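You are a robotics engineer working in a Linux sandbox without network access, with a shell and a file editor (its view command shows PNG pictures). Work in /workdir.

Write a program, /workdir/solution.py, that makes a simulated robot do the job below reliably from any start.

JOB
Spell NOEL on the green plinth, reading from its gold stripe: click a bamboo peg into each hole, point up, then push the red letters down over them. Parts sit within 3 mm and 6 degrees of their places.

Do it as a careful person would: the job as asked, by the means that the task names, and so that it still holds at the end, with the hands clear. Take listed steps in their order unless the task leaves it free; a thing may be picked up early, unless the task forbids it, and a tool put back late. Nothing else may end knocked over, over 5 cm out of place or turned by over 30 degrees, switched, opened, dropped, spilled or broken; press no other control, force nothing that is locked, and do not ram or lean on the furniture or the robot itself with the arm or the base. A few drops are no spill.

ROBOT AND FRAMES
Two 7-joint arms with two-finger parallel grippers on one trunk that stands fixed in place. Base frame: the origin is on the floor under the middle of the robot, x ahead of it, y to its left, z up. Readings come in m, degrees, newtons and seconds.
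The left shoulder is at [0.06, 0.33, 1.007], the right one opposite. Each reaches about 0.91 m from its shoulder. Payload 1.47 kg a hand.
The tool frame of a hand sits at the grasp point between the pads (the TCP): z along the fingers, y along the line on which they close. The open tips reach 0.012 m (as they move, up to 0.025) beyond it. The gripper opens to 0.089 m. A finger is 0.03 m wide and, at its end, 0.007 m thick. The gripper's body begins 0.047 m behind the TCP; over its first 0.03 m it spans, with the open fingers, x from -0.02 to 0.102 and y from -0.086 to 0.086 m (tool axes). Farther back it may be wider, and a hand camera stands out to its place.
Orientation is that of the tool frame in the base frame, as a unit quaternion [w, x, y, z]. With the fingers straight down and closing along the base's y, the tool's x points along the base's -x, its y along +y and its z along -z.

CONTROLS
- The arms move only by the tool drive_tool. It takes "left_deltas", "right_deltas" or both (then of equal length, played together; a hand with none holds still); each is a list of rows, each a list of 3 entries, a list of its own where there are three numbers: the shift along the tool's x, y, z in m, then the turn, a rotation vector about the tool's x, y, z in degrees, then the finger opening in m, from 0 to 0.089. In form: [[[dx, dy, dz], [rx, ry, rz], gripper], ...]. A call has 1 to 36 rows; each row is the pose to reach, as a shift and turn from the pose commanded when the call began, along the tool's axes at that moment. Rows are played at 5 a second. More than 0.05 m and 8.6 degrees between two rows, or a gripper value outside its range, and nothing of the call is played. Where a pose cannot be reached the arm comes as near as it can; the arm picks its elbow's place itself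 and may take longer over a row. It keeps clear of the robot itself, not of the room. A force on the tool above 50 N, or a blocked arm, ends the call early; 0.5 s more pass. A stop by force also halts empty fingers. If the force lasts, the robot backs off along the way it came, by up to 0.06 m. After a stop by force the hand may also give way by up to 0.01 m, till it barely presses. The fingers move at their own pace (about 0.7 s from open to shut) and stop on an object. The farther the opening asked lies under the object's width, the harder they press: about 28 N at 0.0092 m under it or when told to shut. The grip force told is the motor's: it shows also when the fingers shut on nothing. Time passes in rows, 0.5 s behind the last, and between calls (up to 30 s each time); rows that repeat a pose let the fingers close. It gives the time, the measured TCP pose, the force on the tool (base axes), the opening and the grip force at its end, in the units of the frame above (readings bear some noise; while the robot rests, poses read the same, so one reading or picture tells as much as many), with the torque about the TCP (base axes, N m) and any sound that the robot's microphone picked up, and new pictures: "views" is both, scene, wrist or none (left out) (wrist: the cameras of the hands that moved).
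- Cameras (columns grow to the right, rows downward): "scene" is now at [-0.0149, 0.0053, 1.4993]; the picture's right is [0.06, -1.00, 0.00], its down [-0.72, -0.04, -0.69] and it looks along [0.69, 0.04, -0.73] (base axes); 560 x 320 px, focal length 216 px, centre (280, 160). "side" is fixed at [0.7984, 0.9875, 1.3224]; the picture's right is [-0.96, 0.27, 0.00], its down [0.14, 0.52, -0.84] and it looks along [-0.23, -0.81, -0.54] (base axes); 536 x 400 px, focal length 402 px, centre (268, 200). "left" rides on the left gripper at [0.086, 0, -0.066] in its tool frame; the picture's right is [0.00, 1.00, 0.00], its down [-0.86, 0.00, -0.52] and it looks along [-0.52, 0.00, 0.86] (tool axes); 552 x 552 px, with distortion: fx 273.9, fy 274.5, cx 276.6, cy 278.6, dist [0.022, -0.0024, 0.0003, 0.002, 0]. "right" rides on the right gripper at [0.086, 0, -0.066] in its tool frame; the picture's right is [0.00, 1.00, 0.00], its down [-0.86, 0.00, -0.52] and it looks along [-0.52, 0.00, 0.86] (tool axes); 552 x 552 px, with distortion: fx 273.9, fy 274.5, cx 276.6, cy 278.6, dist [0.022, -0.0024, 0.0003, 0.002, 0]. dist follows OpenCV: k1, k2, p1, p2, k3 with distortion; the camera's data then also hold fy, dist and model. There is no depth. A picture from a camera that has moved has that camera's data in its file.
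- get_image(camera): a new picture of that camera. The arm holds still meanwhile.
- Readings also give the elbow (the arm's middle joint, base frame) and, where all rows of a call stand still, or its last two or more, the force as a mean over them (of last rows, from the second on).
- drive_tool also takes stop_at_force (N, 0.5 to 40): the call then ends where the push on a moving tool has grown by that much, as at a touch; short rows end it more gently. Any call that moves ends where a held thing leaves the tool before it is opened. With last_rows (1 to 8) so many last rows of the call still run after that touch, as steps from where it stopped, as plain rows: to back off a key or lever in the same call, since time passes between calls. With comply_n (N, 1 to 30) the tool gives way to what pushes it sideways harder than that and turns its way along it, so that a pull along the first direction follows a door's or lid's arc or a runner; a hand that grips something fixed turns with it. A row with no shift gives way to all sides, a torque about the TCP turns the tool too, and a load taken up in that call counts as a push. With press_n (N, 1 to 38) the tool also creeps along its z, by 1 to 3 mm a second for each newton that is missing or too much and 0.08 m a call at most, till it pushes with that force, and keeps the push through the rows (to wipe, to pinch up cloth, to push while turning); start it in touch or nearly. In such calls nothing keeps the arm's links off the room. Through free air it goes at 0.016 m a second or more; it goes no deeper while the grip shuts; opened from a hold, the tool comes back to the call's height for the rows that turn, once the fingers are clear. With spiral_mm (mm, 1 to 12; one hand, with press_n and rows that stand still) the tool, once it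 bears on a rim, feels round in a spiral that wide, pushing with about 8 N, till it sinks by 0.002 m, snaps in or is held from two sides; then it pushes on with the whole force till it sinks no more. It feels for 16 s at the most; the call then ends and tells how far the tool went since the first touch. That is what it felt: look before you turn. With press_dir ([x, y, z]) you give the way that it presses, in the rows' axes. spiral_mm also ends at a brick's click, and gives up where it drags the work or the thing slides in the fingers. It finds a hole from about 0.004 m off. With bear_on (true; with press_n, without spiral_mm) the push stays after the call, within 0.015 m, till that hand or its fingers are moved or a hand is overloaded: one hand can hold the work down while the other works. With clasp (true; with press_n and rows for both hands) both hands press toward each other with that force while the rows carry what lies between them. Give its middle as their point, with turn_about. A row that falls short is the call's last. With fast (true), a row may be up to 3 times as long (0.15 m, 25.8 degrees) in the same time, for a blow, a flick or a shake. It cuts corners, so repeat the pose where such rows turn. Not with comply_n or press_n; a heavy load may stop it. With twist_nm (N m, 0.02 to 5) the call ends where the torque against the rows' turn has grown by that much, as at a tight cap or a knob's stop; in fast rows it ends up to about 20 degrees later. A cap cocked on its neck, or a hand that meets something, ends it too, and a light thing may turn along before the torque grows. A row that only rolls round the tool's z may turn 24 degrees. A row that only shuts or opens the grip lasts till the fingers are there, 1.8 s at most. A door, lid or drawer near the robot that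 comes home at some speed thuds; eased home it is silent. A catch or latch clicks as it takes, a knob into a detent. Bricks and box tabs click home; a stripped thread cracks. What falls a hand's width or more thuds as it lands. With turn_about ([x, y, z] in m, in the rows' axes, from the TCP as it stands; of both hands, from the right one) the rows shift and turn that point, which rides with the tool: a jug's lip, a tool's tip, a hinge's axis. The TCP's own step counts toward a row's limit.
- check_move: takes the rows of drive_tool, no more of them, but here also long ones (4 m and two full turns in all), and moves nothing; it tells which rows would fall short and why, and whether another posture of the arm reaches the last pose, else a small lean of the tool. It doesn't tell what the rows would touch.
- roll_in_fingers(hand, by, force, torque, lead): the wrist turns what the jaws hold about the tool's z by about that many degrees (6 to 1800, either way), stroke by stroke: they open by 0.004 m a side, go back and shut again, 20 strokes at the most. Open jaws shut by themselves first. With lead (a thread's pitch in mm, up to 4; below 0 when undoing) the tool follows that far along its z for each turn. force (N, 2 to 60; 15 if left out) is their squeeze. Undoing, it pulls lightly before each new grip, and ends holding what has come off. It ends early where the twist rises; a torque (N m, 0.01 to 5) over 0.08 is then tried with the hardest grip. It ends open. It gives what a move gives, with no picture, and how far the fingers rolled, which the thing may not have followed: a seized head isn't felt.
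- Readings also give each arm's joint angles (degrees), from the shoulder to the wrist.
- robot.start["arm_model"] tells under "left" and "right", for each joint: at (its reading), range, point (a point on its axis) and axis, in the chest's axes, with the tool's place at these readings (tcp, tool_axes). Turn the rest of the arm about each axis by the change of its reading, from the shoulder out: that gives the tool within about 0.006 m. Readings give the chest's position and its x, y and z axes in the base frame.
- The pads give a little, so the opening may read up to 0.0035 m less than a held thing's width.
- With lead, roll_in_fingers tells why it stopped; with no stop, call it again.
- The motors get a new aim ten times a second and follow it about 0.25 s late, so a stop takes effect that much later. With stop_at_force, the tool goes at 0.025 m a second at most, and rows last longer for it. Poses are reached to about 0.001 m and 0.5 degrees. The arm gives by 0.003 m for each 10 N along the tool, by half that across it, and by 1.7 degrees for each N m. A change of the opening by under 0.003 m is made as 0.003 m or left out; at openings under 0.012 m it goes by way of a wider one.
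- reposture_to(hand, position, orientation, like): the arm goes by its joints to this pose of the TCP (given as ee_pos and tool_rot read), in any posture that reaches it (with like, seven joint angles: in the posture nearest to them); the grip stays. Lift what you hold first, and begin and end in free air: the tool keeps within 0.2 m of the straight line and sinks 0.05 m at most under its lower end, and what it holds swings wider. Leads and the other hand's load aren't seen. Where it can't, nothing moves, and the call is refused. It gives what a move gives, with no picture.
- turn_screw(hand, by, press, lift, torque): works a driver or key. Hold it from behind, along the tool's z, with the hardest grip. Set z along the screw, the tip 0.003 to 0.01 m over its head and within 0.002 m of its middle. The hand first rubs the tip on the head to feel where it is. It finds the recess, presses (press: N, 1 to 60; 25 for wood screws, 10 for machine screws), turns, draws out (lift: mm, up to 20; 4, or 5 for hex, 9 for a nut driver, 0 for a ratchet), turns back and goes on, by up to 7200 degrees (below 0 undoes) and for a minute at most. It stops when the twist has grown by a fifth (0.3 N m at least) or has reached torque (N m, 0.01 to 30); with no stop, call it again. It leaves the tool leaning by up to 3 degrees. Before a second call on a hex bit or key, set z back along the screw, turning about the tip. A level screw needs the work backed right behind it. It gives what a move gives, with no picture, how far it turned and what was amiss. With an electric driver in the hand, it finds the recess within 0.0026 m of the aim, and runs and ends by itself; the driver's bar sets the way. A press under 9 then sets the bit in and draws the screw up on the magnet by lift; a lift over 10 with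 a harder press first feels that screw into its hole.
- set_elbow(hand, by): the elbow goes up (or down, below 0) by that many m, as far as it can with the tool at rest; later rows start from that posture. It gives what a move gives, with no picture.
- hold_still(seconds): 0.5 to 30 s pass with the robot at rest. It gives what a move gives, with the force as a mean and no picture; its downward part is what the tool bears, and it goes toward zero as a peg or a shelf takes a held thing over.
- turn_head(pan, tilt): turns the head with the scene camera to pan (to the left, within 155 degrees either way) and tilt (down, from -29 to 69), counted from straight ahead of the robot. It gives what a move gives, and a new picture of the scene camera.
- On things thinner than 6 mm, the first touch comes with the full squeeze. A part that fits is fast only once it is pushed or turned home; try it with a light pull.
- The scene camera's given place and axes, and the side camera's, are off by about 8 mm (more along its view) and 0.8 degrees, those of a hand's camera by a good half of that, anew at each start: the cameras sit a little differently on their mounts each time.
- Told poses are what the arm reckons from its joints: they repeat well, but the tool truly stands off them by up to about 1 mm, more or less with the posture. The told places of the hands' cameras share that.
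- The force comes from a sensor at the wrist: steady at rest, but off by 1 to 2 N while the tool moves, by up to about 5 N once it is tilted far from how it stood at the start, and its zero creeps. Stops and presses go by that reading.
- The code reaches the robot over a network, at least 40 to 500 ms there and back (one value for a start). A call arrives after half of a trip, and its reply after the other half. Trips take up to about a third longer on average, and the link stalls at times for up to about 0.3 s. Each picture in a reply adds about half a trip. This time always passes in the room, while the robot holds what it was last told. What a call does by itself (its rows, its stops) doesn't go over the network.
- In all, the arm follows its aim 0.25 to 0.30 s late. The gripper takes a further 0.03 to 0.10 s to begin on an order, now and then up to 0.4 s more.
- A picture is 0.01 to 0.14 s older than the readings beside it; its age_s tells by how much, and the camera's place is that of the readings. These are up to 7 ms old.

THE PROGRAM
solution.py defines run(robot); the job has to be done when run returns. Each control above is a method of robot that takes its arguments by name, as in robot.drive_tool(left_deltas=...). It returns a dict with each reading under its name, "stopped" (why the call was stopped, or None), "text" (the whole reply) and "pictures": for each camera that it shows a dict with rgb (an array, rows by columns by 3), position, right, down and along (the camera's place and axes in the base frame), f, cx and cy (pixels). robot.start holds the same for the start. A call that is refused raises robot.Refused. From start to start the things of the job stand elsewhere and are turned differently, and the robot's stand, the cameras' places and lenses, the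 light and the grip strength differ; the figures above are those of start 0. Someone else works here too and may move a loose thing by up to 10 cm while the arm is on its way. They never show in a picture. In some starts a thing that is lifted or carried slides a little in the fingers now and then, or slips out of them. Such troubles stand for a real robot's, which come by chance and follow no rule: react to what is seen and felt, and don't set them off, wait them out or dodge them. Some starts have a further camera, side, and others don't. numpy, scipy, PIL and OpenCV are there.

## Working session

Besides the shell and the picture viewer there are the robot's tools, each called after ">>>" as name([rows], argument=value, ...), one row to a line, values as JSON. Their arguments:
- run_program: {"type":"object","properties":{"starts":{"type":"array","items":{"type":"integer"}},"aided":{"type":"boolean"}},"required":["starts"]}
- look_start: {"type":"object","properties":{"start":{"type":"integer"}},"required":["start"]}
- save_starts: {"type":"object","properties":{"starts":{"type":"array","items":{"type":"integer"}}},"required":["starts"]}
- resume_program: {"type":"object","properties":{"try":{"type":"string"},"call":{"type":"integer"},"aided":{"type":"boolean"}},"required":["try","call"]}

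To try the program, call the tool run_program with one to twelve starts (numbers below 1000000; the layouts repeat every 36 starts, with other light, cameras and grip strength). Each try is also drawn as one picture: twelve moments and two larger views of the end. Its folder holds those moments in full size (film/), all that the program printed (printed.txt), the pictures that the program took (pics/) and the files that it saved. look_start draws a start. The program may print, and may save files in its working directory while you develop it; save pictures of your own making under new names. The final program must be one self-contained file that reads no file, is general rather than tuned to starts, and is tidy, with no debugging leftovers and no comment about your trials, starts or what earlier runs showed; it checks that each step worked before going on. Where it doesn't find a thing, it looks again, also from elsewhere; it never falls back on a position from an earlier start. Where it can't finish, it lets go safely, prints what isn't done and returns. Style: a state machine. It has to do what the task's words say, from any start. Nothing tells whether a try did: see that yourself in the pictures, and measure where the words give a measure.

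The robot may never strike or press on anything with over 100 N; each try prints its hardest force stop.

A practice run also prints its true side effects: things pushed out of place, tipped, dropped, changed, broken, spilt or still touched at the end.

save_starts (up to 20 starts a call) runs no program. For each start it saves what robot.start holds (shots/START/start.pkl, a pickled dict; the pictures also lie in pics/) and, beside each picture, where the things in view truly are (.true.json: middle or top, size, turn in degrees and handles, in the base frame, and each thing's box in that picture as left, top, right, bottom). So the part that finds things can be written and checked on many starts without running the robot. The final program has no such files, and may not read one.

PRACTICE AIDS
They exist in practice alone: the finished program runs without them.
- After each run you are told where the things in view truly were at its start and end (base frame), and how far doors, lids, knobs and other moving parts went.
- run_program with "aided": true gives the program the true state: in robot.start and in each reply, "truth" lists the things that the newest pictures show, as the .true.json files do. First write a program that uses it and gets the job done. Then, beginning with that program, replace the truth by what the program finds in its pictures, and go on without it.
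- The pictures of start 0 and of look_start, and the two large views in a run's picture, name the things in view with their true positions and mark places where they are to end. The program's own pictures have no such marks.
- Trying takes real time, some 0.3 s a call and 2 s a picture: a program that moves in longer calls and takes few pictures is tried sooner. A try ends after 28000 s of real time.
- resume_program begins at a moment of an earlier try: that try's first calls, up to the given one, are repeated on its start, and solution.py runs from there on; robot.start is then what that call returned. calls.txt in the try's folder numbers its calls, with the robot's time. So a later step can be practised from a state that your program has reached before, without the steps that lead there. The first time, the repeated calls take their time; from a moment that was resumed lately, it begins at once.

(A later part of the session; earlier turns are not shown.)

```bash
cd /workdir && cat src/c_view.py src/d_plinth.py src/e_solids.py
```

```text
# ---------------------------------------------------------------------------- pictures

class View:
    """An undistorted picture with its camera, and what the robot hides of it."""

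    def __init__(self, picture, arms, carrier=None):
        self.carrier = carrier
        self.told = pose(picture['position'], Rotation.from_matrix(
            np.array([picture['right'], picture['down'], picture['along']]).T).as_matrix())
        self.focal = np.array([picture['f'], picture.get('fy', picture['f'])])
        self.centre = np.array([picture['cx'], picture['cy']]) - 0.5
        rgb = np.ascontiguousarray(picture['rgb'])
        if 'dist' in picture:
            matrix = np.vstack([np.c_[np.diag(self.focal), self.centre], Z])
            maps = cv2.initUndistortRectifyMap(matrix, np.array(picture['dist']), None, matrix,
                                               rgb.shape[1::-1], cv2.CV_32FC1)
            rgb = cv2.remap(rgb, *maps, cv2.INTER_CUBIC, borderMode=cv2.BORDER_REPLICATE)
        self.rgb = cv2.GaussianBlur(rgb.astype(np.float32), (0, 0), 0.7)
        self.shape = rgb.shape[:2]
        self.arms = [(arm is carrier, arm.tool, arm.width, arm.links) for arm in arms]

    @property
    def camera(self):
        return self.told @ self.carrier.mount_error if self.carrier else self.told

    def project(self, points, camera=None):
        """Pixels of points; those behind the camera land far outside the picture."""
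        camera = self.camera if camera is None else camera
        seen = (points - camera[:3, 3]) @ camera[:3, :3]
        pixels = seen[..., :2] / np.maximum(seen[..., 2:], 1e-3) * self.focal + self.centre
        return np.where(seen[..., 2:] > 1e-3, np.clip(pixels, -5000, 5000), -5000)

    def scale_at(self, points):
        """Pixels per metre at these points."""
        return self.focal[0] / np.maximum(self.depths(points), 0.02)

    def on_level(self, pixels, height):
        """Where the rays of pixels meet a level plane."""
        camera = self.camera
        rays = np.c_[(pixels - self.centre) / self.focal, np.ones(len(pixels))] @ camera[:3, :3].T
        return camera[:3, 3] + rays * ((height - camera[2, 3]) / np.minimum(rays[:, 2:], -1e-3))

    def sample(self, image, points, outside=0.0):
        """Values of an image of this view's size at the pixels of points."""
        return sample(np.asarray(image, np.float32), self.project(points), outside)

    def sees(self, points):
        return self.sample(self.hidden, points, outside=1) < 0.5

    def cover(self, blocks):
        """Mask of what convex solids, each given by its corners, cover of the picture."""
        mask = np.zeros(self.shape, np.uint8)
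        for corners in blocks:
            points = skin(corners, 0.04)
            points = points[self.depths(points) > 0.015]
            if len(points) > 2:
                cv2.fillConvexPoly(mask, cv2.convexHull(np.rint(self.project(points)).astype(np.int32)), 1)
        return mask

    def recalibrated(self):
        for name in ('hidden', 'red', 'bamboo', 'pale'):
            self.__dict__.pop(name, None)

    def depths(self, points):
        camera = self.camera
        return (points - camera[:3, 3]) @ camera[:3, 2]

    def hidden(self):
        mask = np.zeros(self.shape, np.uint8)
        for own, tool, width, links in self.arms:
            parts = finger_blocks(width) + ([] if own else HAND_BODY)
            mask |= cv2.dilate(self.cover([apply(tool, part) for part in parts]), disc(7 if own else 3))
            if own:
                mask[-70:] = 1
                continue
            for start, end in itertools.pairwise(links[:4]):
                for point in np.linspace(start, end, 12):
                    if self.scale_at(point) < self.focal[0] / 0.08:
                        cv2.circle(mask, np.rint(self.project(point)).astype(int).tolist(),
                                   int(0.075 * self.scale_at(point)), 1, -1)
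        return mask > 0

    def green(self):
        red, green, blue = np.moveaxis(self.rgb, 2, 0)
        return (green > 1.25 * red + 2) & (green > 1.05 * blue)

    def wood(self):
        red, green, blue = np.moveaxis(self.rgb, 2, 0)
        return (red > 1.03 * green) & (red < 1.8 * green) & (green > 1.14 * blue) & (red > 25)

    def yellow(self):
        """Yellowness, the same in light and shadow: white < table < board < bamboo < gold."""
        return np.log((self.rgb[..., :2].min(2).clip(0) + 4) / (self.rgb[..., 2].clip(0) + 4))

    def red(self):
        """From 1 on the letters' red to -1 on other colours, and 0 where the picture can't tell."""
        red, others = self.rgb[..., 0], self.rgb[..., 1:].max(2)
        redness = np.clip((red - 1.9 * others - 4) / (0.3 * red + 4), -1, 1)
        doubt = np.where(self.hidden, 0, np.where(grown(self.green, 1), 0.3, 1))
        return np.where(redness < 0, redness * doubt, redness).astype(np.float32)

    def bamboo(self):
        """The same for the colour of the pegs."""
        over_board = self.yellow - self.carrier.board_yellow
        gold = grown(cv2.blur(over_board, (3, 3)) > 0.42, 2)
        likeness = np.clip((over_board - 0.115) / 0.05, -1, 1)
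        unsure = gold | (likeness < 0) & (self.hidden | grown(self.red > 0, 1))
        return np.where(unsure, 0, likeness).astype(np.float32)

    def pale(self):
        """The same for white, grey and black, which belong to neither the table nor the kit."""
        pale = (self.yellow < self.carrier.board_yellow - 0.2) & ~self.green
        return np.where(self.hidden | grown(self.red > 0, 1), 0, 2 * pale - 1).astype(np.float32)


def grown(mask, radius):
    return cv2.dilate(mask.astype(np.uint8), disc(radius)) > 0


def disc(radius):
    return cv2.getStructuringElement(cv2.MORPH_ELLIPSE, (2 * radius + 1,) * 2)


def sample(image, pixels, outside=0.0):
    """Interpolated values of a float32 image at an array of pixels of any shape."""
    flat = pixels.reshape(-1, 2).astype(np.float32)
    padded = np.pad(flat, ((0, -len(flat) % 256 if len(flat) else 256), (0, 0))).reshape(-1, 256, 2)
    values = cv2.remap(image, padded, None, cv2.INTER_LINEAR, borderValue=(outside,) * 3)
    return values.reshape(-1, *image.shape[2:])[:len(flat)].reshape(pixels.shape[:-1] + image.shape[2:])


def level_grid(xs, ys, height):
    return np.stack(np.broadcast_arrays(xs[:, None], ys[None], height), -1)


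# ---------------------------------------------------------------------------- the plinth

BOARD, TABLE = -0.024, -0.036          # their levels, from the plinth's top
USUAL_TOP = 0.776                      # where the search for the plinth's top begins
HOLES = np.array([[x * MM, 0, 0] for x in (-148, -98, -41, 21, 53, 101, 142)])


def spot_plinth(views):
    """A rough pose of the plinth: a green bar of its size on a wooden ground."""
    cell = 0.005
    grid = level_grid(np.arange(0.3, 1.1, cell), np.arange(-0.7, 0.7, cell), USUAL_TOP)
    green, wood = (np.max([view.sample(getattr(view, colour), grid) for view in views], 0)
                   for colour in ('green', 'wood'))
    unseen = ~np.any([view.sees(grid) for view in views], 0)
    offsets = level_grid(*[np.arange(-45, 46) * cell] * 2, 0.0)
    best, found = 0.1, None
    for yaw in range(-180, 0, 6):
        along, across = np.abs(offsets @ rot(Z, yaw))[..., :2].transpose(2, 0, 1)
        bar = (along < 0.175) & (across < 0.026)
        ground = (along < 0.21) & (across < 0.075) & ~((along < 0.185) & (across < 0.04))
        score = (cv2.filter2D(np.maximum(green, 0.2 * unseen), -1, bar / bar.sum())
                 - cv2.filter2D(1.5 * green + 1 - np.maximum(wood, 0.7 * unseen), -1, ground / ground.sum()))
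        if score.max() > best:
            best, found = score.max(), pose(grid.reshape(-1, 3)[score.argmax()], rot(Z, yaw))
    return found


def dark_spots(view):
    """Middles of the round dark spots on green, in pixels."""
    green = view.rgb[..., 1]
    ground = cv2.morphologyEx(green, cv2.MORPH_CLOSE, np.ones((31, 31), np.uint8))
    count, labels, boxes, middles = cv2.connectedComponentsWithStats((green < 0.6 * ground).astype(np.uint8))
    spots = []
    for label in range(1, count):
        left, top, width, height, area = boxes[label]
        if area < 8 or max(width, height) > 30 or area < 0.5 * width * height or min(left, top) < 5:
            continue
        window = np.s_[top - 5:top + height + 5, left - 5:left + width + 5]
        spot = (labels[window] == label).astype(np.uint8)
        ring = cv2.dilate(spot, disc(4)) > cv2.dilate(spot, disc(2))
        if view.green[window][ring].mean() > 0.85 and not view.hidden[window][spot > 0].any():
            spots.append(middles[label])
    return np.array(spots).reshape(-1, 2)


def match_holes(view, near):
    """Lay the row of holes over a view's dark spots, with the gold stripe in front of it.

    Gives the numbers of the holes seen, their pixels and the plinth's pose, or None.
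    """
    pixels = dark_spots(view)
    spots = view.on_level(pixels, near[2, 3])
    close = np.linalg.norm(spots - near[:3, 3], axis=1) < 0.3
    pixels, spots = pixels[close], spots[close]
    best, match = 3.0, None
    for a, b in itertools.permutations(spots, 2):
        for i, j in itertools.combinations(range(len(HOLES)), 2):
            stretch = np.linalg.norm(b - a) / (HOLES[j, 0] - HOLES[i, 0])
            if j - i < 2 or abs(stretch - 1) > 0.15:
                continue
            middle = a - unit(b - a) * stretch * HOLES[i, 0]
            gaps = np.linalg.norm(middle + HOLES[:, None, :1] * stretch * unit(b - a) - spots, axis=2)
            hit = gaps.min(1) < 4 * MM
            score = (1 - gaps.min(1)[hit] / 0.01).sum() - 4 * abs(stretch - 1) \
                - 5 * np.linalg.norm(middle - near[:3, 3])
            if score > best:
                camera = view.camera[:3, 3]
                plinth = pose(camera + (middle - camera) / stretch, rot(Z, heading_of(b - a)))
                front, back = (view.sample(view.yellow, apply(plinth, HOLES + side * Y)) for side in (-0.025, 0.025))
                if (front - back).mean() > 0.1:
                    best, match = score, (np.flatnonzero(hit), pixels[gaps.argmin(1)[hit]], plinth)
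    return match


def calibrate(sightings, plinth, arms):
    """Fit the plinth's pose and the mounts of the hand cameras to sightings of the holes.

    Each picture may also have been taken a little off the pose that its arm reckoned.
    """
    spread = np.r_[np.tile([0.004, 0.004, 0.008, 0.007, 0.007, 0.007], len(arms)),
                   np.tile([0.0005] * 3 + [0.001] * 3, len(sightings))]

    def unpack(values):
        errors = [nudge(six) for six in values[4:].reshape(-1, 6)]
        return plinth @ nudge([*values[:3], 0, 0, values[3]]), dict(zip(arms, errors)), errors[len(arms):]

    def misses(values):
        frame, mounts, strays = unpack(values)
        gaps = [view.project(apply(frame, HOLES[numbers]), view.told @ mounts[view.carrier] @ stray) - pixels
                for (view, numbers, pixels), stray in zip(sightings, strays)]
        return np.r_[np.vstack(gaps).ravel() / 0.25, values[4:] / spread]

    fit = least_squares(misses, np.zeros(4 + len(spread)), x_scale=0.005)
    fit = least_squares(misses, fit.x, x_scale=0.005, loss='soft_l1', f_scale=3, max_nfev=8)
    frame, mounts, _ = unpack(fit.x)
    board = apply(frame, level_grid(np.arange(-0.3, 0.3, 0.01), np.array([-0.16, -0.08, -0.06]), BOARD))
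    for arm in arms:
        arm.mount_error = mounts[arm]
        arm.board_yellow = np.median(np.concatenate(
            [view.sample(view.yellow, board)[view.sample(view.wood, board) > 0.9]
             for view, _, _ in sightings if view.carrier is arm]))
    for view, _, _ in sightings:
        view.recalibrated()
    return frame, 0.25 * np.median(np.abs(fit.fun[:-len(spread)]))


# ---------------------------------------------------------------------------- fitting solids to pictures

def silhouette(view, things):
    """Mask of things, each a pair of a solid (with convex pieces) and a pose, which may squash it."""
    mask = np.zeros(view.shape, np.uint8)
    for solid, frame in things:
        for piece in solid.pieces:
            corners = apply(frame, piece)
            if view.depths(corners).min() > 0.01:
                hull = cv2.convexHull(np.rint(view.project(corners) * 16).astype(np.int32))
                cv2.fillConvexPoly(mask, hull, 1, shift=4)
    return mask


def outline(view, solid, frame):
    """Points along the outlines of a solid's pieces, and the outward normals in the picture."""
    points, normals = [np.zeros((0, 3))], [np.zeros((0, 2))]
    for piece in solid.pieces:
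        corners = apply(frame, piece)
        if view.depths(corners).min() > 0.01:
            pixels = view.project(corners)
            first = cv2.convexHull(pixels.astype(np.float32), returnPoints=False)[:, 0]
            second = np.roll(first, -1)
            edges = corners[second] - corners[first]
            counts = np.ceil(np.linalg.norm(edges, axis=1) / (5 * solid.grain)).astype(int)
            edge = np.repeat(np.arange(len(counts)), counts)
            share = (np.arange(len(edge)) - (np.cumsum(counts) - counts)[edge] + 0.5) / counts[edge]
            points.append(corners[first][edge] + share[:, None] * edges[edge])
            normals.append(unit((pixels[second] - pixels[first])[edge, ::-1] * [1, -1]))
    return np.vstack(points), np.vstack(normals)


def stiffness(lengths, angles, axes=np.eye(3)):
    """For a pose that may give by these lengths along, and these angles about, three axes."""
    basis = np.kron(np.eye(2), axes)
    return basis @ np.diag(np.r_[lengths, np.radians(angles)] ** -2.0) @ basis.T


FAST = stiffness((0.05 * MM,) * 3, (0.05,) * 3)
UPRIGHT = stiffness((2 * MM, 2 * MM, 6 * MM), (0.5,) * 3)
AT_REST = stiffness((0.02, 0.02, 0.5 * MM), (0.3, 0.3, 20))
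ANYHOW = stiffness((0.02, 0.02, 0.02), (20, 20, 20))


class Evidence:
    """What some views show of one colour, apart from what other known things explain."""

    def __init__(self, views, colour, others=()):
        self.views, self.images = views, []
        for view in views:
            image = getattr(view, colour)
            self.images.append(np.where(grown(silhouette(view, others), 2), np.minimum(image, 0), image))

    def compare(self, solid, frame):
        """Areas over all views: the silhouette on the colour, off it, and the colour right beside it."""
        totals = np.zeros(3)
        for view, image in zip(self.views, self.images):
            mask = silhouette(view, [(solid, frame)])
            left, top, width, height = cv2.boundingRect(mask)
            if width:
                scale = view.scale_at(frame[:3, 3])
                near, far = (min(round(size * solid.grain * scale + 1), 40) for size in (1, 5))
                window = np.s_[max(top - far, 0):top + height + far, max(left - far, 0):left + width + far]
                mask, part = mask[window], image[window]
                inner, beside = cv2.erode(mask, disc(near)), grown(mask, far) & ~grown(mask, near)
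                totals += np.array([(part.clip(0) * mask).sum(), -(part.clip(None, 0) * inner).sum(),
                                    (part.clip(0) * beside).sum()]) / max(scale, 700) ** 2
        return totals

    def gain(self, solid, frame):
        return self.compare(solid, frame) @ [1, -2, -1]

    def misfit(self, solid, frame):
        """The share of the silhouettes that is wrong; None if too little of them is in sight."""
        on, off, beside = self.compare(solid, frame)
        return (off + beside) / (on + off) if on + off > solid.least_area else None

    def fits(self, solid, frame, tolerance):
        misfit = self.misfit(solid, frame)
        return misfit is not None and misfit < tolerance

    def edge_equations(self, solid, frame, reach):
        """How far the silhouettes' edges are from the colour's edges, and how a move changes that."""
        slopes, gaps = [], []
        for view, image in zip(self.views, self.images):
            points, normals = outline(view, solid, frame)
            pixels, scales, rows = view.project(points), view.scale_at(points), np.arange(len(points))
            steps = np.linspace(-1, 1, 25) * np.maximum(reach * scales, 3)[:, None]
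            profiles = sample(image, pixels[:, None] + steps[..., None] * normals[:, None])
            last = np.cumsum(profiles - 0.3 * np.linspace(-1, 1, 25), axis=1).argmax(1).clip(0, 23)
            inside, outside = profiles[rows, last], profiles[rows, last + 1]
            across = steps[rows, last] + np.clip(inside / (inside - outside + 1e-6), -1, 2) * steps[:, 13]
            edge = pixels + across[:, None] * normals
            own = silhouette(view, [(solid, frame)]).astype(np.float32)
            good = ((sample(own, pixels + 2 * normals) < 0.3) & (sample(image, edge - 2 * normals) > 0.5)
                    & (sample(image, edge + 2 * normals) < -0.1))
            ahead = -((pixels - view.centre) * normals).sum(1, keepdims=True) / view.focal[0]
            pushes = np.hstack([normals, ahead]) @ view.camera[:3, :3].T
            weights = good / np.hypot(0.7 / scales, solid.grain / 2) / 3
            slopes.append(np.hstack([pushes, np.cross(points - frame[:3, 3], pushes)]) * weights[:, None])
            gaps.append(across / scales * weights)
        return np.vstack(slopes), np.concatenate(gaps)

    def refine(self, solid, frame, hold, reaches=(9, 7, 5, 3, 2)):
        """Move a pose until its silhouettes fit; a stiffness holds it to where it began."""
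        moved = np.zeros(6)
        for reach in reaches:
            slopes, gaps = self.edge_equations(solid, frame, reach * solid.grain)
            step = np.zeros(6)
            for _ in range(3):
                trust = slopes.T / (1 + ((gaps - slopes @ step) / (0.22 * reach)) ** 2)
                step = np.linalg.solve(trust @ slopes + hold, trust @ gaps - hold @ moved)
            moved += step
            frame = pose(frame[:3, 3] + step[:3], nudge(step)[:3, :3] @ frame[:3, :3])
        return frame

    def best(self, solid, guesses, hold):
        """The best of several refined guesses."""
        fits = [self.refine(solid, guess, hold, (9, 9, 7, 5, 3, 2)) for guess in guesses]
        return max(fits, key=lambda frame: self.gain(solid, frame))

    def carve(self, points, slack):
        """Indices of the points that no view shows off the colour, and how many show them on it."""
        kept, votes = np.arange(len(points)), np.zeros(len(points))
        for view, image in zip(self.views, self.images):
            seen = view.sample(cv2.dilate(image, disc(slack)), points[kept])
            kept, votes = kept[seen > -0.5], (votes + (seen > 0.5))[seen > -0.5]
        return kept, votes
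```

```bash
cd /workdir && cat src/f_things.py src/g_room.py
```

```text
# ---------------------------------------------------------------------------- the letters

LETTER_SIZE = np.array([0.07, 0.03, 0.11])
RESTS = [np.eye(3), rot(X, 180), rot(X, 90), rot(X, -90), rot(Y, 90), rot(Y, -90)]


class Shape:
    """A letter: convex outlines in millimetres, drawn out to the letter's thickness."""

    grain, least_area, tolerance = 1.5 * MM, 4e-4, 0.08
    foot = -Z * LETTER_SIZE[2] / 2

    def __init__(self, name, outlines, holes, place, look_alikes):
        self.name, self.holes = name, holes
        self.seat = pose([place * MM, 0, LETTER_SIZE[2] / 2])
        self.look_alikes = pose(rotation=[np.eye(3), *look_alikes])
        self.pieces = [np.array([[x, y, z] for y in (-15, 15) for x, z in corners]) * MM for corners in outlines]
        grid = np.moveaxis(np.mgrid[-35:36:2.5, -15:16:2.5, -55:56:2.5], 0, 3)
        face = [[any(cv2.pointPolygonTest(np.float32(corners), (x, z), True) > -1.3 for corners in outlines)
                 for x, _, z in column] for column in grid[:, 0]]
        inside = np.pad(np.broadcast_to(np.array(face)[:, None], grid.shape[:3]), 1)
        depth = ndimage.distance_transform_cdt(inside)[1:-1, 1:-1, 1:-1]
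        self.surface = grid[depth == 1] * MM
        self.sparse = grid[::2, ::3, ::2][depth[::2, ::3, ::2] == 1] * MM
        self.core = grid[2::4, 2::4, 2::5][depth[2::4, 2::4, 2::5] > 1] * MM

    def alike(self, first, second, distance, angle):
        """Whether two poses give the same silhouettes, within a distance and an angle."""
        distances, angles = apart(first, second @ self.look_alikes)
        return distances[0] < distance and angles.min() < angle

    def distinct(self, turns, angle):
        """The orientations that differ from each other by more than an angle."""
        kept = np.zeros((0, 3, 3))
        for turn in turns:
            traces = np.einsum('aij,bij->ab', kept, turn @ self.look_alikes[:, :3, :3])
            if not (traces > 1 + 2 * math.cos(math.radians(angle))).any():
                kept = np.concatenate([kept, [turn]])
        return kept

    def resting_turns(self):
        return self.distinct([rot(Z, yaw) @ rest for rest in RESTS for yaw in range(0, 360, 15)], 5)

    def all_turns(self):
        return self.distinct(Rotation.random(5000, random_state=0).as_matrix(), 18)


def bar(left, right, low, high):
    return [(left, low), (right, low), (right, high), (left, high)]


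O_SIDE = [(11, -55), (18, -54.2), (23.5, -51.9), (28.3, -48.3), (31.9, -43.5), (34.2, -38), (35, -32),
          (35, 32), (34.2, 38), (31.9, 43.5), (28.3, 48.3), (23.5, 51.9), (18, 54.2), (11, 55)]
N_STROKE = [(-35, 55), (-35, 50), (13, -55), (35, -55), (35, -50), (-13, 55)]
LETTERS = [
    Shape('N', [bar(-35, -15, -55, 55), bar(15, 35, -55, 55), N_STROKE], (0, 1), -123, [rot(Y, 180)]),
    Shape('O', [O_SIDE, [(-x, z) for x, z in O_SIDE], bar(-12, 12, 31, 55), bar(-12, 12, -55, -31)],
          (2,), -41, [rot(Y, 180), rot(Z, 180), rot(X, 180)]),
    Shape('E', [bar(-35, -11, -55, 55), bar(-35, 35, -55, -31), bar(-35, 27, -11, 11), bar(-35, 35, 31, 55)],
          (3, 4), 41, [rot(X, 180)]),
    Shape('L', [bar(-35, -11, -55, 55), bar(-35, 35, -55, -31)], (5, 6), 123, []),
]


class RedSpace:
    """The cells of a box over the table that look red from all sides."""

    CELL, RIM = 0.006, 14

    def __init__(self, evidence, low, high):
        self.corner = np.array(low) - self.CELL * self.RIM
        size = np.ceil((np.array(high) - low) / self.CELL).astype(int)
        cells = np.argwhere(np.ones(size, bool)) + self.RIM
        kept, votes = evidence.carve(self.corner + cells * self.CELL, 2)
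        self.scores = np.full(size + 2 * self.RIM, -1.5, np.float32)
        self.scores[tuple(cells[kept].T)] = np.where(votes >= 2, 1, -0.2)
        near = ndimage.maximum_filter(ndimage.binary_erosion(self.scores > 0), 7)
        self.middles = cells[near[tuple(cells.T)]]

    def guesses(self, shape, turns, levels=None):
        """Poses of a letter that fill the red cells best, a few for each place."""
        found, scores_at = [], self.scores.ravel()
        strides = np.array(self.scores.strides) // self.scores.itemsize
        cells = self.middles[self.middles.sum(1) % 2 == 0 if levels else (self.middles % 2 == 0).all(1)]
        cells = cells[::len(cells) // (60000 if levels else 6000) + 1]
        for turn in turns:
            middles, heights = cells, self.corner[2] + cells[:, 2] * self.CELL
            if levels:
                wanted = np.array(levels) + np.abs(turn[2]) @ LETTER_SIZE / 2
                nearest = wanted[np.abs(heights[:, None] - wanted).argmin(1)]
                level = np.abs(heights - nearest) < self.CELL / 2
                middles, heights = cells[level], nearest[level]
            bases, offsets = middles @ strides, np.rint(shape.core @ turn.T / self.CELL).astype(int) @ strides
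            likely = np.flatnonzero(scores_at[bases[:, None] + offsets[::7]].mean(1) > 0.1)
            scores = scores_at[bases[likely, None] + offsets].mean(1)
            while len(likely) and scores.max() > 0.3:
                tied = likely[scores > scores.max() - 0.02]
                tied = tied[np.abs(middles[tied] - middles[tied[0]]).max(1) <= 6]
                best = tied[np.abs(middles[tied] - middles[tied].mean(0)).sum(1).argmin()]
                place = [*(self.corner + middles[best] * self.CELL)[:2], heights[best]]
                found.append((scores.max(), pose(place, turn)))
                elsewhere = np.abs(middles[likely] - middles[best]).max(1) > 6
                likely, scores = likely[elsewhere], scores[elsewhere]
        kept = []
        for _, frame in sorted(found, key=lambda guess: -guess[0])[:500]:
            rivals = [other for other in kept if np.linalg.norm(other[:3, 3] - frame[:3, 3]) < 0.045]
            if len(rivals) < 6 and len(kept) < 24 and not any(shape.alike(frame, other, 0.02, 35) for other in rivals):
                kept.append(frame)
        return kept


def find_letters(views, shapes, others, low, high, top):
    """Poses of those letters that the views show beyond doubt within a box, and doubtful ones.

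    Letters are sought at rest on the table, the board or the plinth first, then in any pose.
    """
    sure, doubtful = {}, {}
    for tumbled in (False, True):
        known = [*others, *sure.items()]
        evidence = Evidence(views, 'red', known)
        space, fits = RedSpace(evidence, low, high), []
        for shape in shapes:
            if shape not in sure:
                guesses = space.guesses(shape, shape.resting_turns, [top + TABLE, top + BOARD, top])
                fits += [(shape, evidence.refine(shape, frame, AT_REST), 1.0) for frame in guesses]
                if tumbled:
                    fits += [(shape, evidence.refine(shape, frame, ANYHOW, (9, 9, 7, 7, 5, 3, 2)), 0.98)
                             for frame in space.guesses(shape, shape.all_turns) + guesses[:6]]
        chosen, leads = {}, {}
        while fits:
            evidence = Evidence(views, 'red', [*known, *chosen.items()])
            gains = np.array([favour * evidence.gain(shape, frame) for shape, frame, favour in fits])
            if gains.max() < 1e-3:
                break
            shape, frame, _ = fits[gains.argmax()]
            rivals = [gain for gain, (other, rival, _) in zip(gains, fits) if apart(frame, rival)[0] < 0.05
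                      and not (other is shape and shape.alike(frame, rival, 0.012, 20))]
            chosen[shape], leads[shape] = frame, 1 - max(rivals, default=0) / gains.max()
            fits = [fit for fit, gain in zip(fits, gains) if fit[0] is not shape and gain > 1e-3]
        doubtful = {}
        for shape, frame in chosen.items():
            evidence = Evidence(views, 'red', [*known, *(pair for pair in chosen.items() if pair[0] is not shape)])
            clear = evidence.fits(shape, frame, 0.06 if tumbled else 0.025) and leads[shape] > 0.025
            (sure if clear else doubtful)[shape] = frame
        if len(sure) == len(shapes):
            break
    return sure, doubtful


def hole_contrast(view, shape, frame, others):
    """How plainly the lower end of a letter at this pose shows holes; None if it isn't seen well."""
    sight = view.camera[:3, 3] - apply(frame, -Z * LETTER_SIZE[2] / 2)
    if -unit(sight) @ frame[:3, 2] < 0.5 or np.linalg.norm(sight) > 0.33:
        return None
    screen = silhouette(view, [pair for pair in others if view.depths(pair[1][:3, 3]) < view.depths(frame[:3, 3])])
    colour = cv2.GaussianBlur(view.rgb[..., 0] - view.rgb[..., 1], (0, 0), 0.7)
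    patch, dips = level_grid(np.arange(-8, 9), np.arange(-10, 11), -52) * MM, []
    for hole in shape.holes:
        points = apply(frame, patch + X * (HOLES[hole, 0] - shape.seat[0, 3]))
        if view.sees(points).all() and (view.sample(view.red, points) > 0).mean() > 0.6 \
                and not view.sample(screen, points).any():
            shades = view.sample(colour, points)
            dips.append((1 - shades / ndimage.grey_closing(shades, 13).clip(5))[4:-4, 5:-5].max())
    return np.mean(dips) if dips else None


# ---------------------------------------------------------------------------- the pegs

PEG_LENGTH, PEG_RADIUS, HOLE_DEPTH, RACK_SHOWING = 0.038, 0.004, 0.018, 0.026
RACK_HOLES = np.array([[x * MM, -0.12, -0.012] for x in range(-120, 121, 40)])
POINT = ((0, 0.7 * MM), (5.5 * MM, PEG_RADIUS))        # the radii of a peg's ends, going inward
FOOT = ((0, 3.3 * MM), (MM, PEG_RADIUS))


class Peg:
    """A peg; its frame has its origin at the point, and z away from the foot."""

    name, grain, least_area, tolerance, foot = 'peg', 0.6 * MM, 4e-5, 0.4, -Z * PEG_LENGTH

    def __init__(self, frame, rim=None, hole=None):
        self.frame, self.hole, self.clicked = frame, hole, False
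        self.home = False                       # whether it is pressed in as far as it goes
        self.rim = rim                          # the level of the rack or plinth that it stands in
        self.ends_sure = rim is not None        # whether its point can't have been taken for its foot

    @property
    def showing(self):
        return PEG_LENGTH if self.rim is None else np.clip(self.frame[2, 3] - self.rim, 0.01, PEG_LENGTH)

    @property
    def pieces(self):
        ring = np.array([rot(Z, angle) @ X for angle in range(0, 360, 36)])
        return [np.vstack([ring * radius - Z * depth for depth, radius in (*POINT, (self.showing, PEG_RADIUS))])]

    @property
    def surface(self):
        return skin(block((-3, 3), (-3, 3), (-self.showing / MM, 0)), 0.002)

    sparse = surface

    @property
    def standing(self):
        return slant_of(self.frame[:3, 2]) < 25


PATTERN_STEP = 0.2 * MM
ALONG, ACROSS = np.mgrid[-30:31, -32:33] * PATTERN_STEP


def best_match(view, image, origin, axes, pattern, reach):
    """Slide a pattern over a plane through an origin: the point where it fits best, and how well."""
    middle = np.array(pattern.shape) // 2
    rows, columns = middle + np.rint(np.array(reach) / PATTERN_STEP).astype(int)
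    grid = origin + PATTERN_STEP * np.moveaxis(np.mgrid[-rows:rows + 1, -columns:columns + 1], 0, 2) @ axes
    scores = cv2.matchTemplate(view.sample(image, grid), cv2.GaussianBlur(np.float32(pattern), (0, 0), 2),
                               cv2.TM_CCOEFF_NORMED)
    return grid[tuple(middle + np.unravel_index(scores.argmax(), scores.shape))], scores.max()


def locate_hole(view, near):
    """The middle of an open hole of the plinth, and how well it shows."""
    green = view.rgb[..., 1]
    usual = np.median(view.sample(green, near + level_grid(*[np.arange(-12, 13) * MM] * 2, 0.0)))
    return best_match(view, np.minimum(green, 0.8 * usual), near, np.array([X, Y]),
                      np.hypot(ALONG, ACROSS) > 4.4 * MM, (0.008, 0.008))


def locate_end(view, end, inward, outline, reach):
    """A peg's end of some outline, sought across the line of sight, and how well it shows."""
    sight = unit(end - view.camera[:3, 3])
    across = unit(np.cross(sight, inward))
    along = np.cross(sight, across)
    depths = np.arange(0, 0.02, PATTERN_STEP)
    radii = np.hypot((ALONG[..., None] - depths * (along @ inward)) / max(abs(sight @ inward), 0.1), ACROSS[..., None])
    image = np.clip(view.yellow - view.carrier.board_yellow, 0.03, 0.2)
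    return best_match(view, image, end, np.array([along, across]),
                      (radii < np.interp(depths, *zip(*outline))).any(-1), (reach, 3 * MM))


def lying_turns(axis):
    """The two orientations of a lying peg in which its y is level."""
    level = unit(np.cross(Z, axis))
    return np.c_[np.cross(level, axis), level, axis] @ np.array([np.eye(3), rot(Z, 180)])


def find_pegs(views, known, plinth):
    """Pegs in any pose on the table, apart from the known ones; also places that are in doubt."""
    evidence = Evidence(views, 'bamboo', [(peg, peg.frame) for peg in known])
    grid = np.moveaxis(np.mgrid[-0.65:0.65:0.003, -0.25:0.3:0.003, TABLE + 0.003:0.04:0.003], 0, 3).astype(np.float32)
    free = np.flatnonzero(grid[..., 2] > kit_levels(grid[:, :, :1]) + 2 * MM)
    kept, votes = evidence.carve(apply(plinth, grid.reshape(-1, 3)[free]), 1)
    solid = np.zeros(grid.shape[:3], bool)
    solid.ravel()[free[kept[votes >= 2]]] = True
    labels, _ = ndimage.label(solid)
    found, doubtful = [], []
    for label, window in enumerate(ndimage.find_objects(labels), 1):
        points = apply(plinth, grid[window][labels[window] == label])
        if not 15 < len(points) < 600:
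            continue
        middle = points.mean(0)
        axis = np.linalg.svd(points - middle, full_matrices=False)[2][0]
        turns = [np.eye(3), *(lying_turns(sign * way)[0] for way in (axis, unit(axis * [1, 1, 0])) for sign in (1, -1))]
        peg = Peg(None)
        peg.frame = evidence.best(peg, [pose(middle + turn[:, 2] * PEG_LENGTH / 2, turn) for turn in turns], ANYHOW)
        misfit = evidence.misfit(peg, peg.frame)
        leads = [point_lead(view, peg) for view in views]
        if misfit is not None and misfit < 0.15 and (peg.standing or sum(leads) > 3 * MM):
            found.append(peg)
        elif misfit is not None and misfit < 0.5:
            doubtful.append((misfit, middle))
    return found, [middle for _, middle in sorted(doubtful, key=lambda pair: pair[0])]


def point_lead(view, peg):
    """How much wider a peg is at its foot than at its point, if a view shows it near and from the side."""
    sight = peg.frame[:3, 3] - view.camera[:3, 3]
    if np.linalg.norm(sight) > 0.22 or abs(unit(sight) @ peg.frame[:3, 2]) > 0.6:
        return 0.0
    across = np.linspace(-6, 6, 25)[:, None] * MM * unit(np.cross(peg.frame[:3, 2], sight))
    point, foot = (view.sample(view.bamboo, apply(peg.frame, -Z * depth) + across).clip(0).sum() * 0.5 * MM
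                   for depth in (1.5 * MM, PEG_LENGTH - 1.5 * MM))
    return foot - point


# ---------------------------------------------------------------------------- room to move

class Relief:
    """The height of whatever stands at each place of the table."""

    CELL, CORNER, SHAPE = 0.002, np.array([0.0, -0.9]), (600, 900)

    def __init__(self, heights):
        self.heights = np.array(np.broadcast_to(heights, self.SHAPE), np.float32)
        self.widened = {}

    def cells(self, points):
        index = np.clip(((points[..., :2] - self.CORNER) / self.CELL).astype(int), 0, np.array(self.SHAPE) - 1)
        return index[..., 0], index[..., 1]

    def plus(self, clouds):
        """This relief with things added, each given by points on its surface."""
        result = Relief(self.heights)
        for points in clouds:
            np.maximum.at(result.heights, self.cells(points), points[:, 2])
        return result

    def under(self, points, berth):
        """The greatest height within a berth around each point."""
        if berth not in self.widened:
            self.widened[berth] = cv2.dilate(self.heights, disc(round(berth / self.CELL)))
        return self.widened[berth][self.cells(points)]

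    def headroom(self, frames, points, berth):
        """For each of the frames, how high a body riding with it stays over everything."""
        placed = apply(frames, points)
        return (placed[..., 2] - self.under(placed, berth)).min(-1)


KIT = [((-370, 370), (-180, 60), BOARD), ((-140, 140), (-132, -108), -0.012),       # board, rack,
       ((-190, 190), (-44, 44), -0.012), ((-175, 175), (-30, 30), 0.0)]             # cradle, plinth


def kit_levels(points):
    """The level of the table or the kit under points, all in the plinth's frame."""
    x, y, levels = points[..., 0] / MM, points[..., 1] / MM, TABLE
    for (left, right), (near, far), level in KIT:
        levels = np.where((left < x) & (x < right) & (near < y) & (y < far), level, levels)
    return levels


def kit_relief(plinth):
    middles = [corner + (np.arange(size) + 0.5) * Relief.CELL for corner, size in zip(Relief.CORNER, Relief.SHAPE)]
    return Relief(plinth[2, 3] + kit_levels(apply(inverse(plinth), level_grid(*middles, 0.0))))


def find_clutter(views, plinth):
    """Points within the other things that stand on the table around the board."""
    grid = np.moveaxis(np.mgrid[-0.6:0.6:0.006, -0.18:0.3:0.006, TABLE + 0.006:0.12:0.006], 0, 3)
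    columns = apply(plinth, grid[kit_levels(grid[:, :, 0]) == TABLE])
    kept, votes = Evidence(views, 'pale').carve(columns.reshape(-1, 3), 0)
    solid = np.zeros(columns.shape[:2], bool)
    solid.ravel()[kept[votes >= 2]] = True
    return columns[solid & (solid.cumsum(1) > 0.6 * np.arange(solid.shape[1]))]


def routes(arm, start, goal, body, relief, margin=0.012):
    """Paths of the tool that keep a body riding with it clear of the relief, the lowest first."""
    if relief.headroom(goal, body, 0.002) < -MM:
        return
    top, ways = max(start[2, 3], goal[2, 3]), [False, True]
    for level in [0, *np.arange(top, top + 0.25, 0.02)]:
        above = [arm.model.within_reach(raised(end, level - end[2, 3]), 0.012) if level > end[2, 3] + MM else end
                 for end in (start, goal)]
        rise = [] if above[0] is start else list(glide(start, above[0]))
        descent = [] if above[1] is goal else list(glide(above[1], goal))
        if descent and relief.headroom(glide(above[1], goal, step=0.008), body, 0.002).min() < -MM:
            continue
        for long_way in list(ways):
            fine = np.array([above[0], *glide(*above, long_way, step=0.015)])
            if relief.headroom(fine, body, margin).min() >= margin / 2:
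                ways.remove(long_way)
                yield np.array(rise + list(glide(*above, long_way, step=0.04)) + descent)
        if not ways:
            return


def gap_between(links, other_links):
    """The least distance between the middle lines of two arms."""
    first, second = (np.concatenate([np.linspace(a, b, 8) for a, b in itertools.pairwise(chain)])
                     for chain in (links, other_links))
    return np.linalg.norm(first[:, None] - second, axis=2).min()


def travel(arm, goal, relief, posture=None):
    """Take an empty hand to a pose; a posture that is given is the one to arrive in."""
    body = hand_points(round(arm.width, 2))
    if posture is None:
        postures = arm.model.postures_for(goal)
        if not len(postures):
            raise Trouble(f'the {arm.side} hand cannot reach that pose')
        posture = postures[0]
    for path in routes(arm, arm.commanded, goal, body, relief):
        trails = arm.model.follow(arm.posture, path)
        if len(trails) and np.abs(trails[0, -1] - posture).max() < 1.2 and len(path) < 30:
            try:
                return arm.move(path)
            except Trouble:
                break
    aloft = relief.heights.max() + 0.11
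    if arm.commanded[2, 3] < aloft - 0.01:
        arm.move_to(arm.model.within_reach(raised(arm.commanded, aloft - arm.commanded[2, 3])))
    above = goal if goal[2, 3] > aloft else arm.model.within_reach(raised(goal, aloft - goal[2, 3]))
    if not arm.reposture(above, posture):
        for tool in (arm.commanded, above):
            neutral = pose(arm.model.shoulder + [0.42, 0, 0.08], pointing(swing_and_twist(tool)[1], 0))
            for easy in arm.model.postures_for(neutral)[:1]:
                arm.reposture(neutral, easy)
        if not arm.reposture(above, posture):
            raise Trouble(f'the {arm.side} arm finds no way')
    if above is not goal:
        arm.move_to(goal)


def viewpoints(arm, target, heading, pitch, distance, roll, relief):
    """Poses from which an arm's camera looks at a target about as wished, the best first."""
    changes = np.array(list(itertools.product(
        (0, -15, 15, -30, 30, -50, 50), (0, 10, 20, 35), (1, 1.2, 1.45, 1.8),
        range(-180, 180, 45) if roll is None else (roll, roll - 35, roll + 35))), float)
    headings, pitches = heading + changes[:, 0], np.minimum(pitch + changes[:, 1], 90)
    sights = Rotation.from_euler('ZYZ', np.c_[headings, pitches - 90, changes[:, 3]], degrees=True).as_matrix()
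    turns = sights @ pointing(0, -CAMERA_AIM)
    tools = pose(target + sights[:, :, 2] * distance * changes[:, 2:3] - turns @ CAMERA_PLACE, turns)
    cost = np.abs(changes[:, 0]) / 30 + changes[:, 1] / 18 + 2.5 * (changes[:, 2] - 1)
    cost += apart(arm.commanded, tools)[1] / 250 if roll is None else np.abs(changes[:, 3] - roll) / 70
    good = (arm.model.spare_reach(tools) > 0.02) & (slant_of(-turns[:, :, 2]) < 66) & (tools[:, 0, 3] > 0.28)
    for index in np.flatnonzero(good)[np.argsort(cost[good])]:
        if relief.headroom(tools[index], hand_points(WIDE_OPEN), 0.02) > 0.02:
            postures = arm.model.postures_for(tools[index])
            if len(postures) and arm.model.strain(postures[:1])[0] < 1.5:
                yield tools[index], postures[0]
```

```bash
cd /workdir && cat src/h_plans.py
```

```text
# ---------------------------------------------------------------------------- grasps

@dataclass(eq=False)
class Grasp:
    """A way to hold a thing."""

    tool: np.ndarray       # in the thing's frame
    span: float            # the thing's size between the pads
    width: float           # what is left of it in the grip
    opening: float         # for coming and leaving
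    run_up: float          # from where the hand comes, back along the fingers
    cost: float
    seats: bool = True     # whether the thing can be pushed home in it

    @property
    def body(self):
        """The room that the hand needs to come, shut and leave."""
        return swept_hand(round(self.opening, 3), round(self.width, 3))


@functools.lru_cache(None)
def swept_hand(opening, width):
    return np.vstack([hand_points(width), hand_points(opening), hand_points(opening)[::2] - Z * 0.03])


FOAM_SQUASH = 0.585
PAD_HALF_WIDTH, PAD_LENGTH, PALM = 0.015, 0.042, 0.043


def letter_grasps_from(shape, closing, fingers):
    """The best few grasps of a letter for a direction of closing and of the fingers."""
    turn = np.c_[np.cross(closing, fingers), closing, fingers]
    across, between, deep = (shape.surface @ turn).T
    ahead, options = np.flatnonzero(np.abs(fingers) > 0.01), []
    for aside in np.linspace(-48, 48, 25) * MM:
        corners = (aside + np.array([[-1], [1]]) * PAD_HALF_WIDTH) * turn[ahead, 0] * np.sign(fingers[ahead])
        inside_far_faces = ((LETTER_SIZE[ahead] / 2 - 4 * MM - corners) / np.abs(fingers[ahead])).min()
        for tip in min(inside_far_faces, deep.min() + PALM + 0.025) - np.array([0, 0.012, 0.024]):
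            lane = (np.abs(across - aside) < PAD_HALF_WIDTH + 5 * MM) & (deep < tip + 5 * MM)
            pads = (np.abs(across - aside) < PAD_HALF_WIDTH) & (np.abs(deep - tip + PAD_LENGTH / 2) < PAD_LENGTH / 2)
            if pads.any():
                low, high = between[lane].min(), between[lane].max()
                area = min((between[pads] < low + MM).sum(), (between[pads] > high - MM).sum()) * 2.5 ** 2
                width = FOAM_SQUASH * (high - low)
                tool = pose(turn @ [aside, (low + high) / 2, tip - finger_reach(width)], turn)
                lever = np.hypot(across[pads].mean() - across.mean(), deep[pads].mean() - deep.mean())
                cost = 1.5 * max(0, 1 - area / 800) + lever / 0.1 + 5 * max(0, tip - deep.min() - 0.05)
                if area > 300:
                    options.append(Grasp(tool, high - low, width, min(high - low + 0.022, WIDE_OPEN),
                                         tip - deep.min() + 0.02, cost, seats=closing is Y))
    kept = []
    for grasp in sorted(options, key=lambda option: option.cost):
        if len(kept) < 3 and all(apart(grasp.tool, other.tool)[0] > 0.02 for other in kept):
            kept.append(grasp)
    return kept


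@functools.lru_cache(None)
def letter_grasps(shape):
    """Grasps by the faces and by the sides.  The latter squash the holes out of their places."""
    grasps = [grasp for closing in (Y, X) for angle in range(0, 360, 15)
              for grasp in letter_grasps_from(shape, closing, rot(closing, angle) @ -Z)]
    return grasps + [replace(grasp, tool=grasp.tool @ pose(rotation=rot(Z, 180))) for grasp in grasps]


def peg_grasp(tilt, corner, side, cost):
    """A grasp with the tool tilted from the peg's axis, and one corner of the pads at a given place."""
    turn = pointing(0, tilt)
    width = 2 * PEG_RADIUS
    tool = pose(corner - turn @ [side * PAD_HALF_WIDTH, 0, finger_reach(width)], turn)
    return Grasp(tool, width, width, 0.024, 0.035, cost)


def peg_grasps(peg):
    """A standing peg is taken by its top; a lying one near its point, or across its middle to move it.

    With a positive tilt the hand's camera sees the foot from the side.
    """
    if peg.standing:
        depth = 16 if peg.hole is None else 13
        return [peg_grasp(sign * tilt, np.array([sign * aside, 0, -depth]) * MM, sign, cost + 1.2 * (sign < 0))
                for sign in (1, -1) for tilt, aside, cost in ((30, 0, 0.1), (15, -7, 0), (0, -10, 0.6), (42, 0, 0.5))]
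    return [peg_grasp(tilt, np.array([3.3, 0, -depth]) * MM, -1, cost)
            for tilt, depth, cost in ((30, 11.5, 0), (37, 10, 0.5), (45, 8.5, 1.5))] \
        + [replace(peg_grasp(sign * tilt, np.array([sign * 3.3, 0, -depth]) * MM, sign * side, cost), seats=False)
           for sign in (1, -1) for tilt, depth, side, cost in ((90, 4, -1, 0), (75, 10, -1, 0.3), (55, 16, -1, 0.5),
                                                               (105, 28, 1, 0.3), (125, 22, 1, 0.5))]


# ---------------------------------------------------------------------------- plans

@dataclass(eq=False)
class Place:
    """A pose of a thing, with the shifts from it by which the thing is brought or taken away."""

    frame: np.ndarray
    way: list
    cost: float = 0.0
    exacting: bool = False     # only for grasps that can push the thing home
    home: bool = False
    hole: int = None           # for a peg, the hole that it goes into


@dataclass(eq=False)
class Move:
    """One arm takes a thing from one place to another."""

    arm: Arm
    grasp: Grasp
    source: Place
    target: Place
    carry: np.ndarray = None
    trail: np.ndarray = None   # the arm's postures on the whole way

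    @property
    def pick(self):
        return self.source.frame @ self.grasp.tool

    @property
    def drop(self):
        return self.target.frame @ self.grasp.tool

    @property
    def ready(self):
        return backed(self.pick, self.grasp.run_up)

    @property
    def way_out(self):
        return [pose(shift) @ self.pick for shift in (0 * Z, *self.source.way)]

    @property
    def way_in(self):
        return [pose(shift) @ self.drop for shift in (*self.target.way[::-1], 0 * Z)]

    @property
    def path(self):
        return [*glide_through([self.ready, *self.way_out]), *self.carry,
                *glide_through([*self.way_in, backed(self.drop, self.grasp.run_up)])]


def glide_through(tools, step=0.03):
    return [row for start, end in itertools.pairwise(tools) for row in glide(start, end, step=step)]


class Planner:
    """Finds the cheapest chain of moves that takes a thing to a goal, by way of resting places.

    Costs begin as rough guesses; only those on the cheapest chain are looked into more closely.
    """

    REGRASP = 2.0

    def __init__(self, arms, solid, grasps, sources, stages, goals, obstacles, clutter, blamed):
        self.arms, self.solid, self.grasps, self.places = arms, solid, grasps, [*sources, *stages, *goals]
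        self.sources, self.stages, self.goals = np.split(
            np.arange(len(self.places)), np.cumsum([len(sources), len(stages)]))
        self.obstacles, self.clutter = obstacles, clutter
        self.everything = Relief(np.maximum(obstacles.heights, clutter.heights))
        self.frames = np.array([place.frame for place in self.places])
        self.tools = self.frames[:, None] @ np.array([grasp.tool for grasp in grasps])
        self.costs = np.array([self.rough_costs(arm, blamed) for arm in arms])
        self.cleared, self.rehearsed, self.holder = set(), {}, None

    def rough_costs(self, arm, blamed):
        """For each place and grasp; poses at which this arm has had trouble cost more."""
        run_ups = pose(-Z * np.array([[grasp.run_up] for grasp in self.grasps]))
        costs = np.maximum(arm.model.effort(self.tools), arm.model.effort(self.tools @ run_ups))
        costs += np.add.outer([place.cost for place in self.places], [grasp.cost / 2 for grasp in self.grasps])
        costs[np.outer([place.exacting for place in self.places], [not g.seats for g in self.grasps])] = np.inf
        for culprit, tool in blamed:
            costs += 1.5 * (culprit is arm) * (np.abs(self.tools - tool) @ [1, 1, 1, 8] < 0.25).all(-1)
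        distances, angles = apart(arm.commanded, self.tools[self.sources].reshape(-1, 4, 4))
        costs[self.sources] += (0.6 * distances + angles / 400).reshape(len(self.sources), -1)
        return costs

    def begin_in_hand(self, arm):
        """The thing is in that arm's hand already, in the first of the grasps."""
        self.holder = arm
        self.costs[:, self.sources] = np.inf
        self.costs[self.arms.index(arm), self.sources, 0] = 0
        self.cleared.update(self.sources)

    def cheapest_chain(self):
        """Its cost, and its moves as the numbers of an arm, two places and a grasp."""
        to_go = np.full(len(self.places), np.inf)
        to_go[self.goals] = 0
        for _ in range(2):
            onward = (self.costs + to_go[:, None]).min(1, keepdims=True)
            to_go[self.stages] = (self.costs[:, self.stages] + onward).min((0, 2), initial=np.inf) + self.REGRASP
        total, chain, here = 0.0, [], self.sources
        while here[0] not in self.goals:
            there = np.flatnonzero(to_go < to_go[here[0]])
            grasps = np.flatnonzero(np.isfinite(self.costs[:, here]).any((0, 1)))
            if not len(grasps):
                return np.inf, []
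            costs = self.costs[..., grasps]
            haul = np.abs(self.frames[here, None] - self.frames[there]).sum(2) @ [0.07, 0.07, 0.07, 0.8]
            steps = costs[:, here, None] + costs[:, None, there] + (haul + to_go[there])[..., None]
            if not np.isfinite(steps.min()):
                return np.inf, []
            arm, source, target, grasp = np.unravel_index(steps.argmin(), steps.shape)
            total += steps.min() - to_go[there[target]] + self.REGRASP * bool(chain)
            chain.append((arm, here[source], there[target], grasps[grasp]))
            here = there[target:target + 1]
        return total, chain

    def clear(self, place):
        """Strike out the grasps for which there is no room at a place, and mark the tight ones."""
        self.cleared.add(place)
        for index in np.flatnonzero(np.isfinite(self.costs[:, place]).any(0)):
            points = apply(self.tools[place, index], self.grasps[index].body)
            points = points[points[:, 2] < self.frames[place, 2, 3] + 0.16]
            touching, tight, cluttered = ((points[:, 2] < relief.under(points, berth) + gap).sum()
                                          for relief, berth, gap in ((self.obstacles, 2 * MM, 0.4 * MM),
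                                                                     (self.obstacles, 8 * MM, 2.5 * MM),
                                                                     (self.clutter, 4 * MM, 0)))
            self.costs[:, place, index] += np.inf if touching else (tight > 0) + 0.5 * math.sqrt(cluttered)

    def rehearse(self, arm, source, target, grasp):
        """The move with a route and the postures for it; None if there are none."""
        move = Move(self.arms[arm], self.grasps[grasp], self.places[source], self.places[target])
        model, holding = move.arm.model, self.holder is not None and source in self.sources
        hand = hand_points(round(move.grasp.width, 3))
        body = np.vstack([hand, apply(inverse(move.grasp.tool), self.solid.sparse)])
        for way in (move.way_out[1:], move.way_in[:-1]):
            if len(way) > 1 and self.obstacles.headroom(np.array(glide_through(way, 0.01)), body, 0.004).min() < 0:
                return None
        postures = move.arm.posture if holding else model.postures_for(move.ready)
        postures = postures[np.argsort(model.strain(postures) + np.abs(postures - move.arm.posture).max(1))]
        start, end = move.way_out[-1], move.way_in[0]
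        near = apart(start, end)[0] < 3 * MM and apart(start, end)[1] < 3
        for move.carry in [glide(start, end)] if near else routes(move.arm, start, end, body, self.everything):
            skipped = len(glide(move.ready, move.pick)) * holding
            trails = model.follow(postures, move.path[skipped:])
            if len(trails):
                move.trail = trails[0]
                return move
        return None

    def plan(self):
        """The cost of the cheapest chain that stands a closer look, and its first move."""
        while len(self.rehearsed) < 60:
            cost, chain = self.cheapest_chain()
            if not chain:
                break
            unseen = {place for step in chain for place in step[1:3]} - self.cleared
            for place in unseen:
                self.clear(place)
            if not unseen and all(self.works(step) for step in chain):
                return cost, self.rehearsed[chain[0]]
        return np.inf, None

    def works(self, step):
        """Whether a move stands its rehearsal; if not, its two ends get dearer, and at last are struck out."""
        arm, source, target, grasp = step
        again = step in self.rehearsed
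        if not again:
            self.rehearsed[step] = self.rehearse(*step)
        if self.rehearsed[step] is None:
            self.costs[arm, source, grasp] += 0.25
            self.costs[arm, target, grasp] += np.inf if again else 0.5
        return self.rehearsed[step] is not None
```

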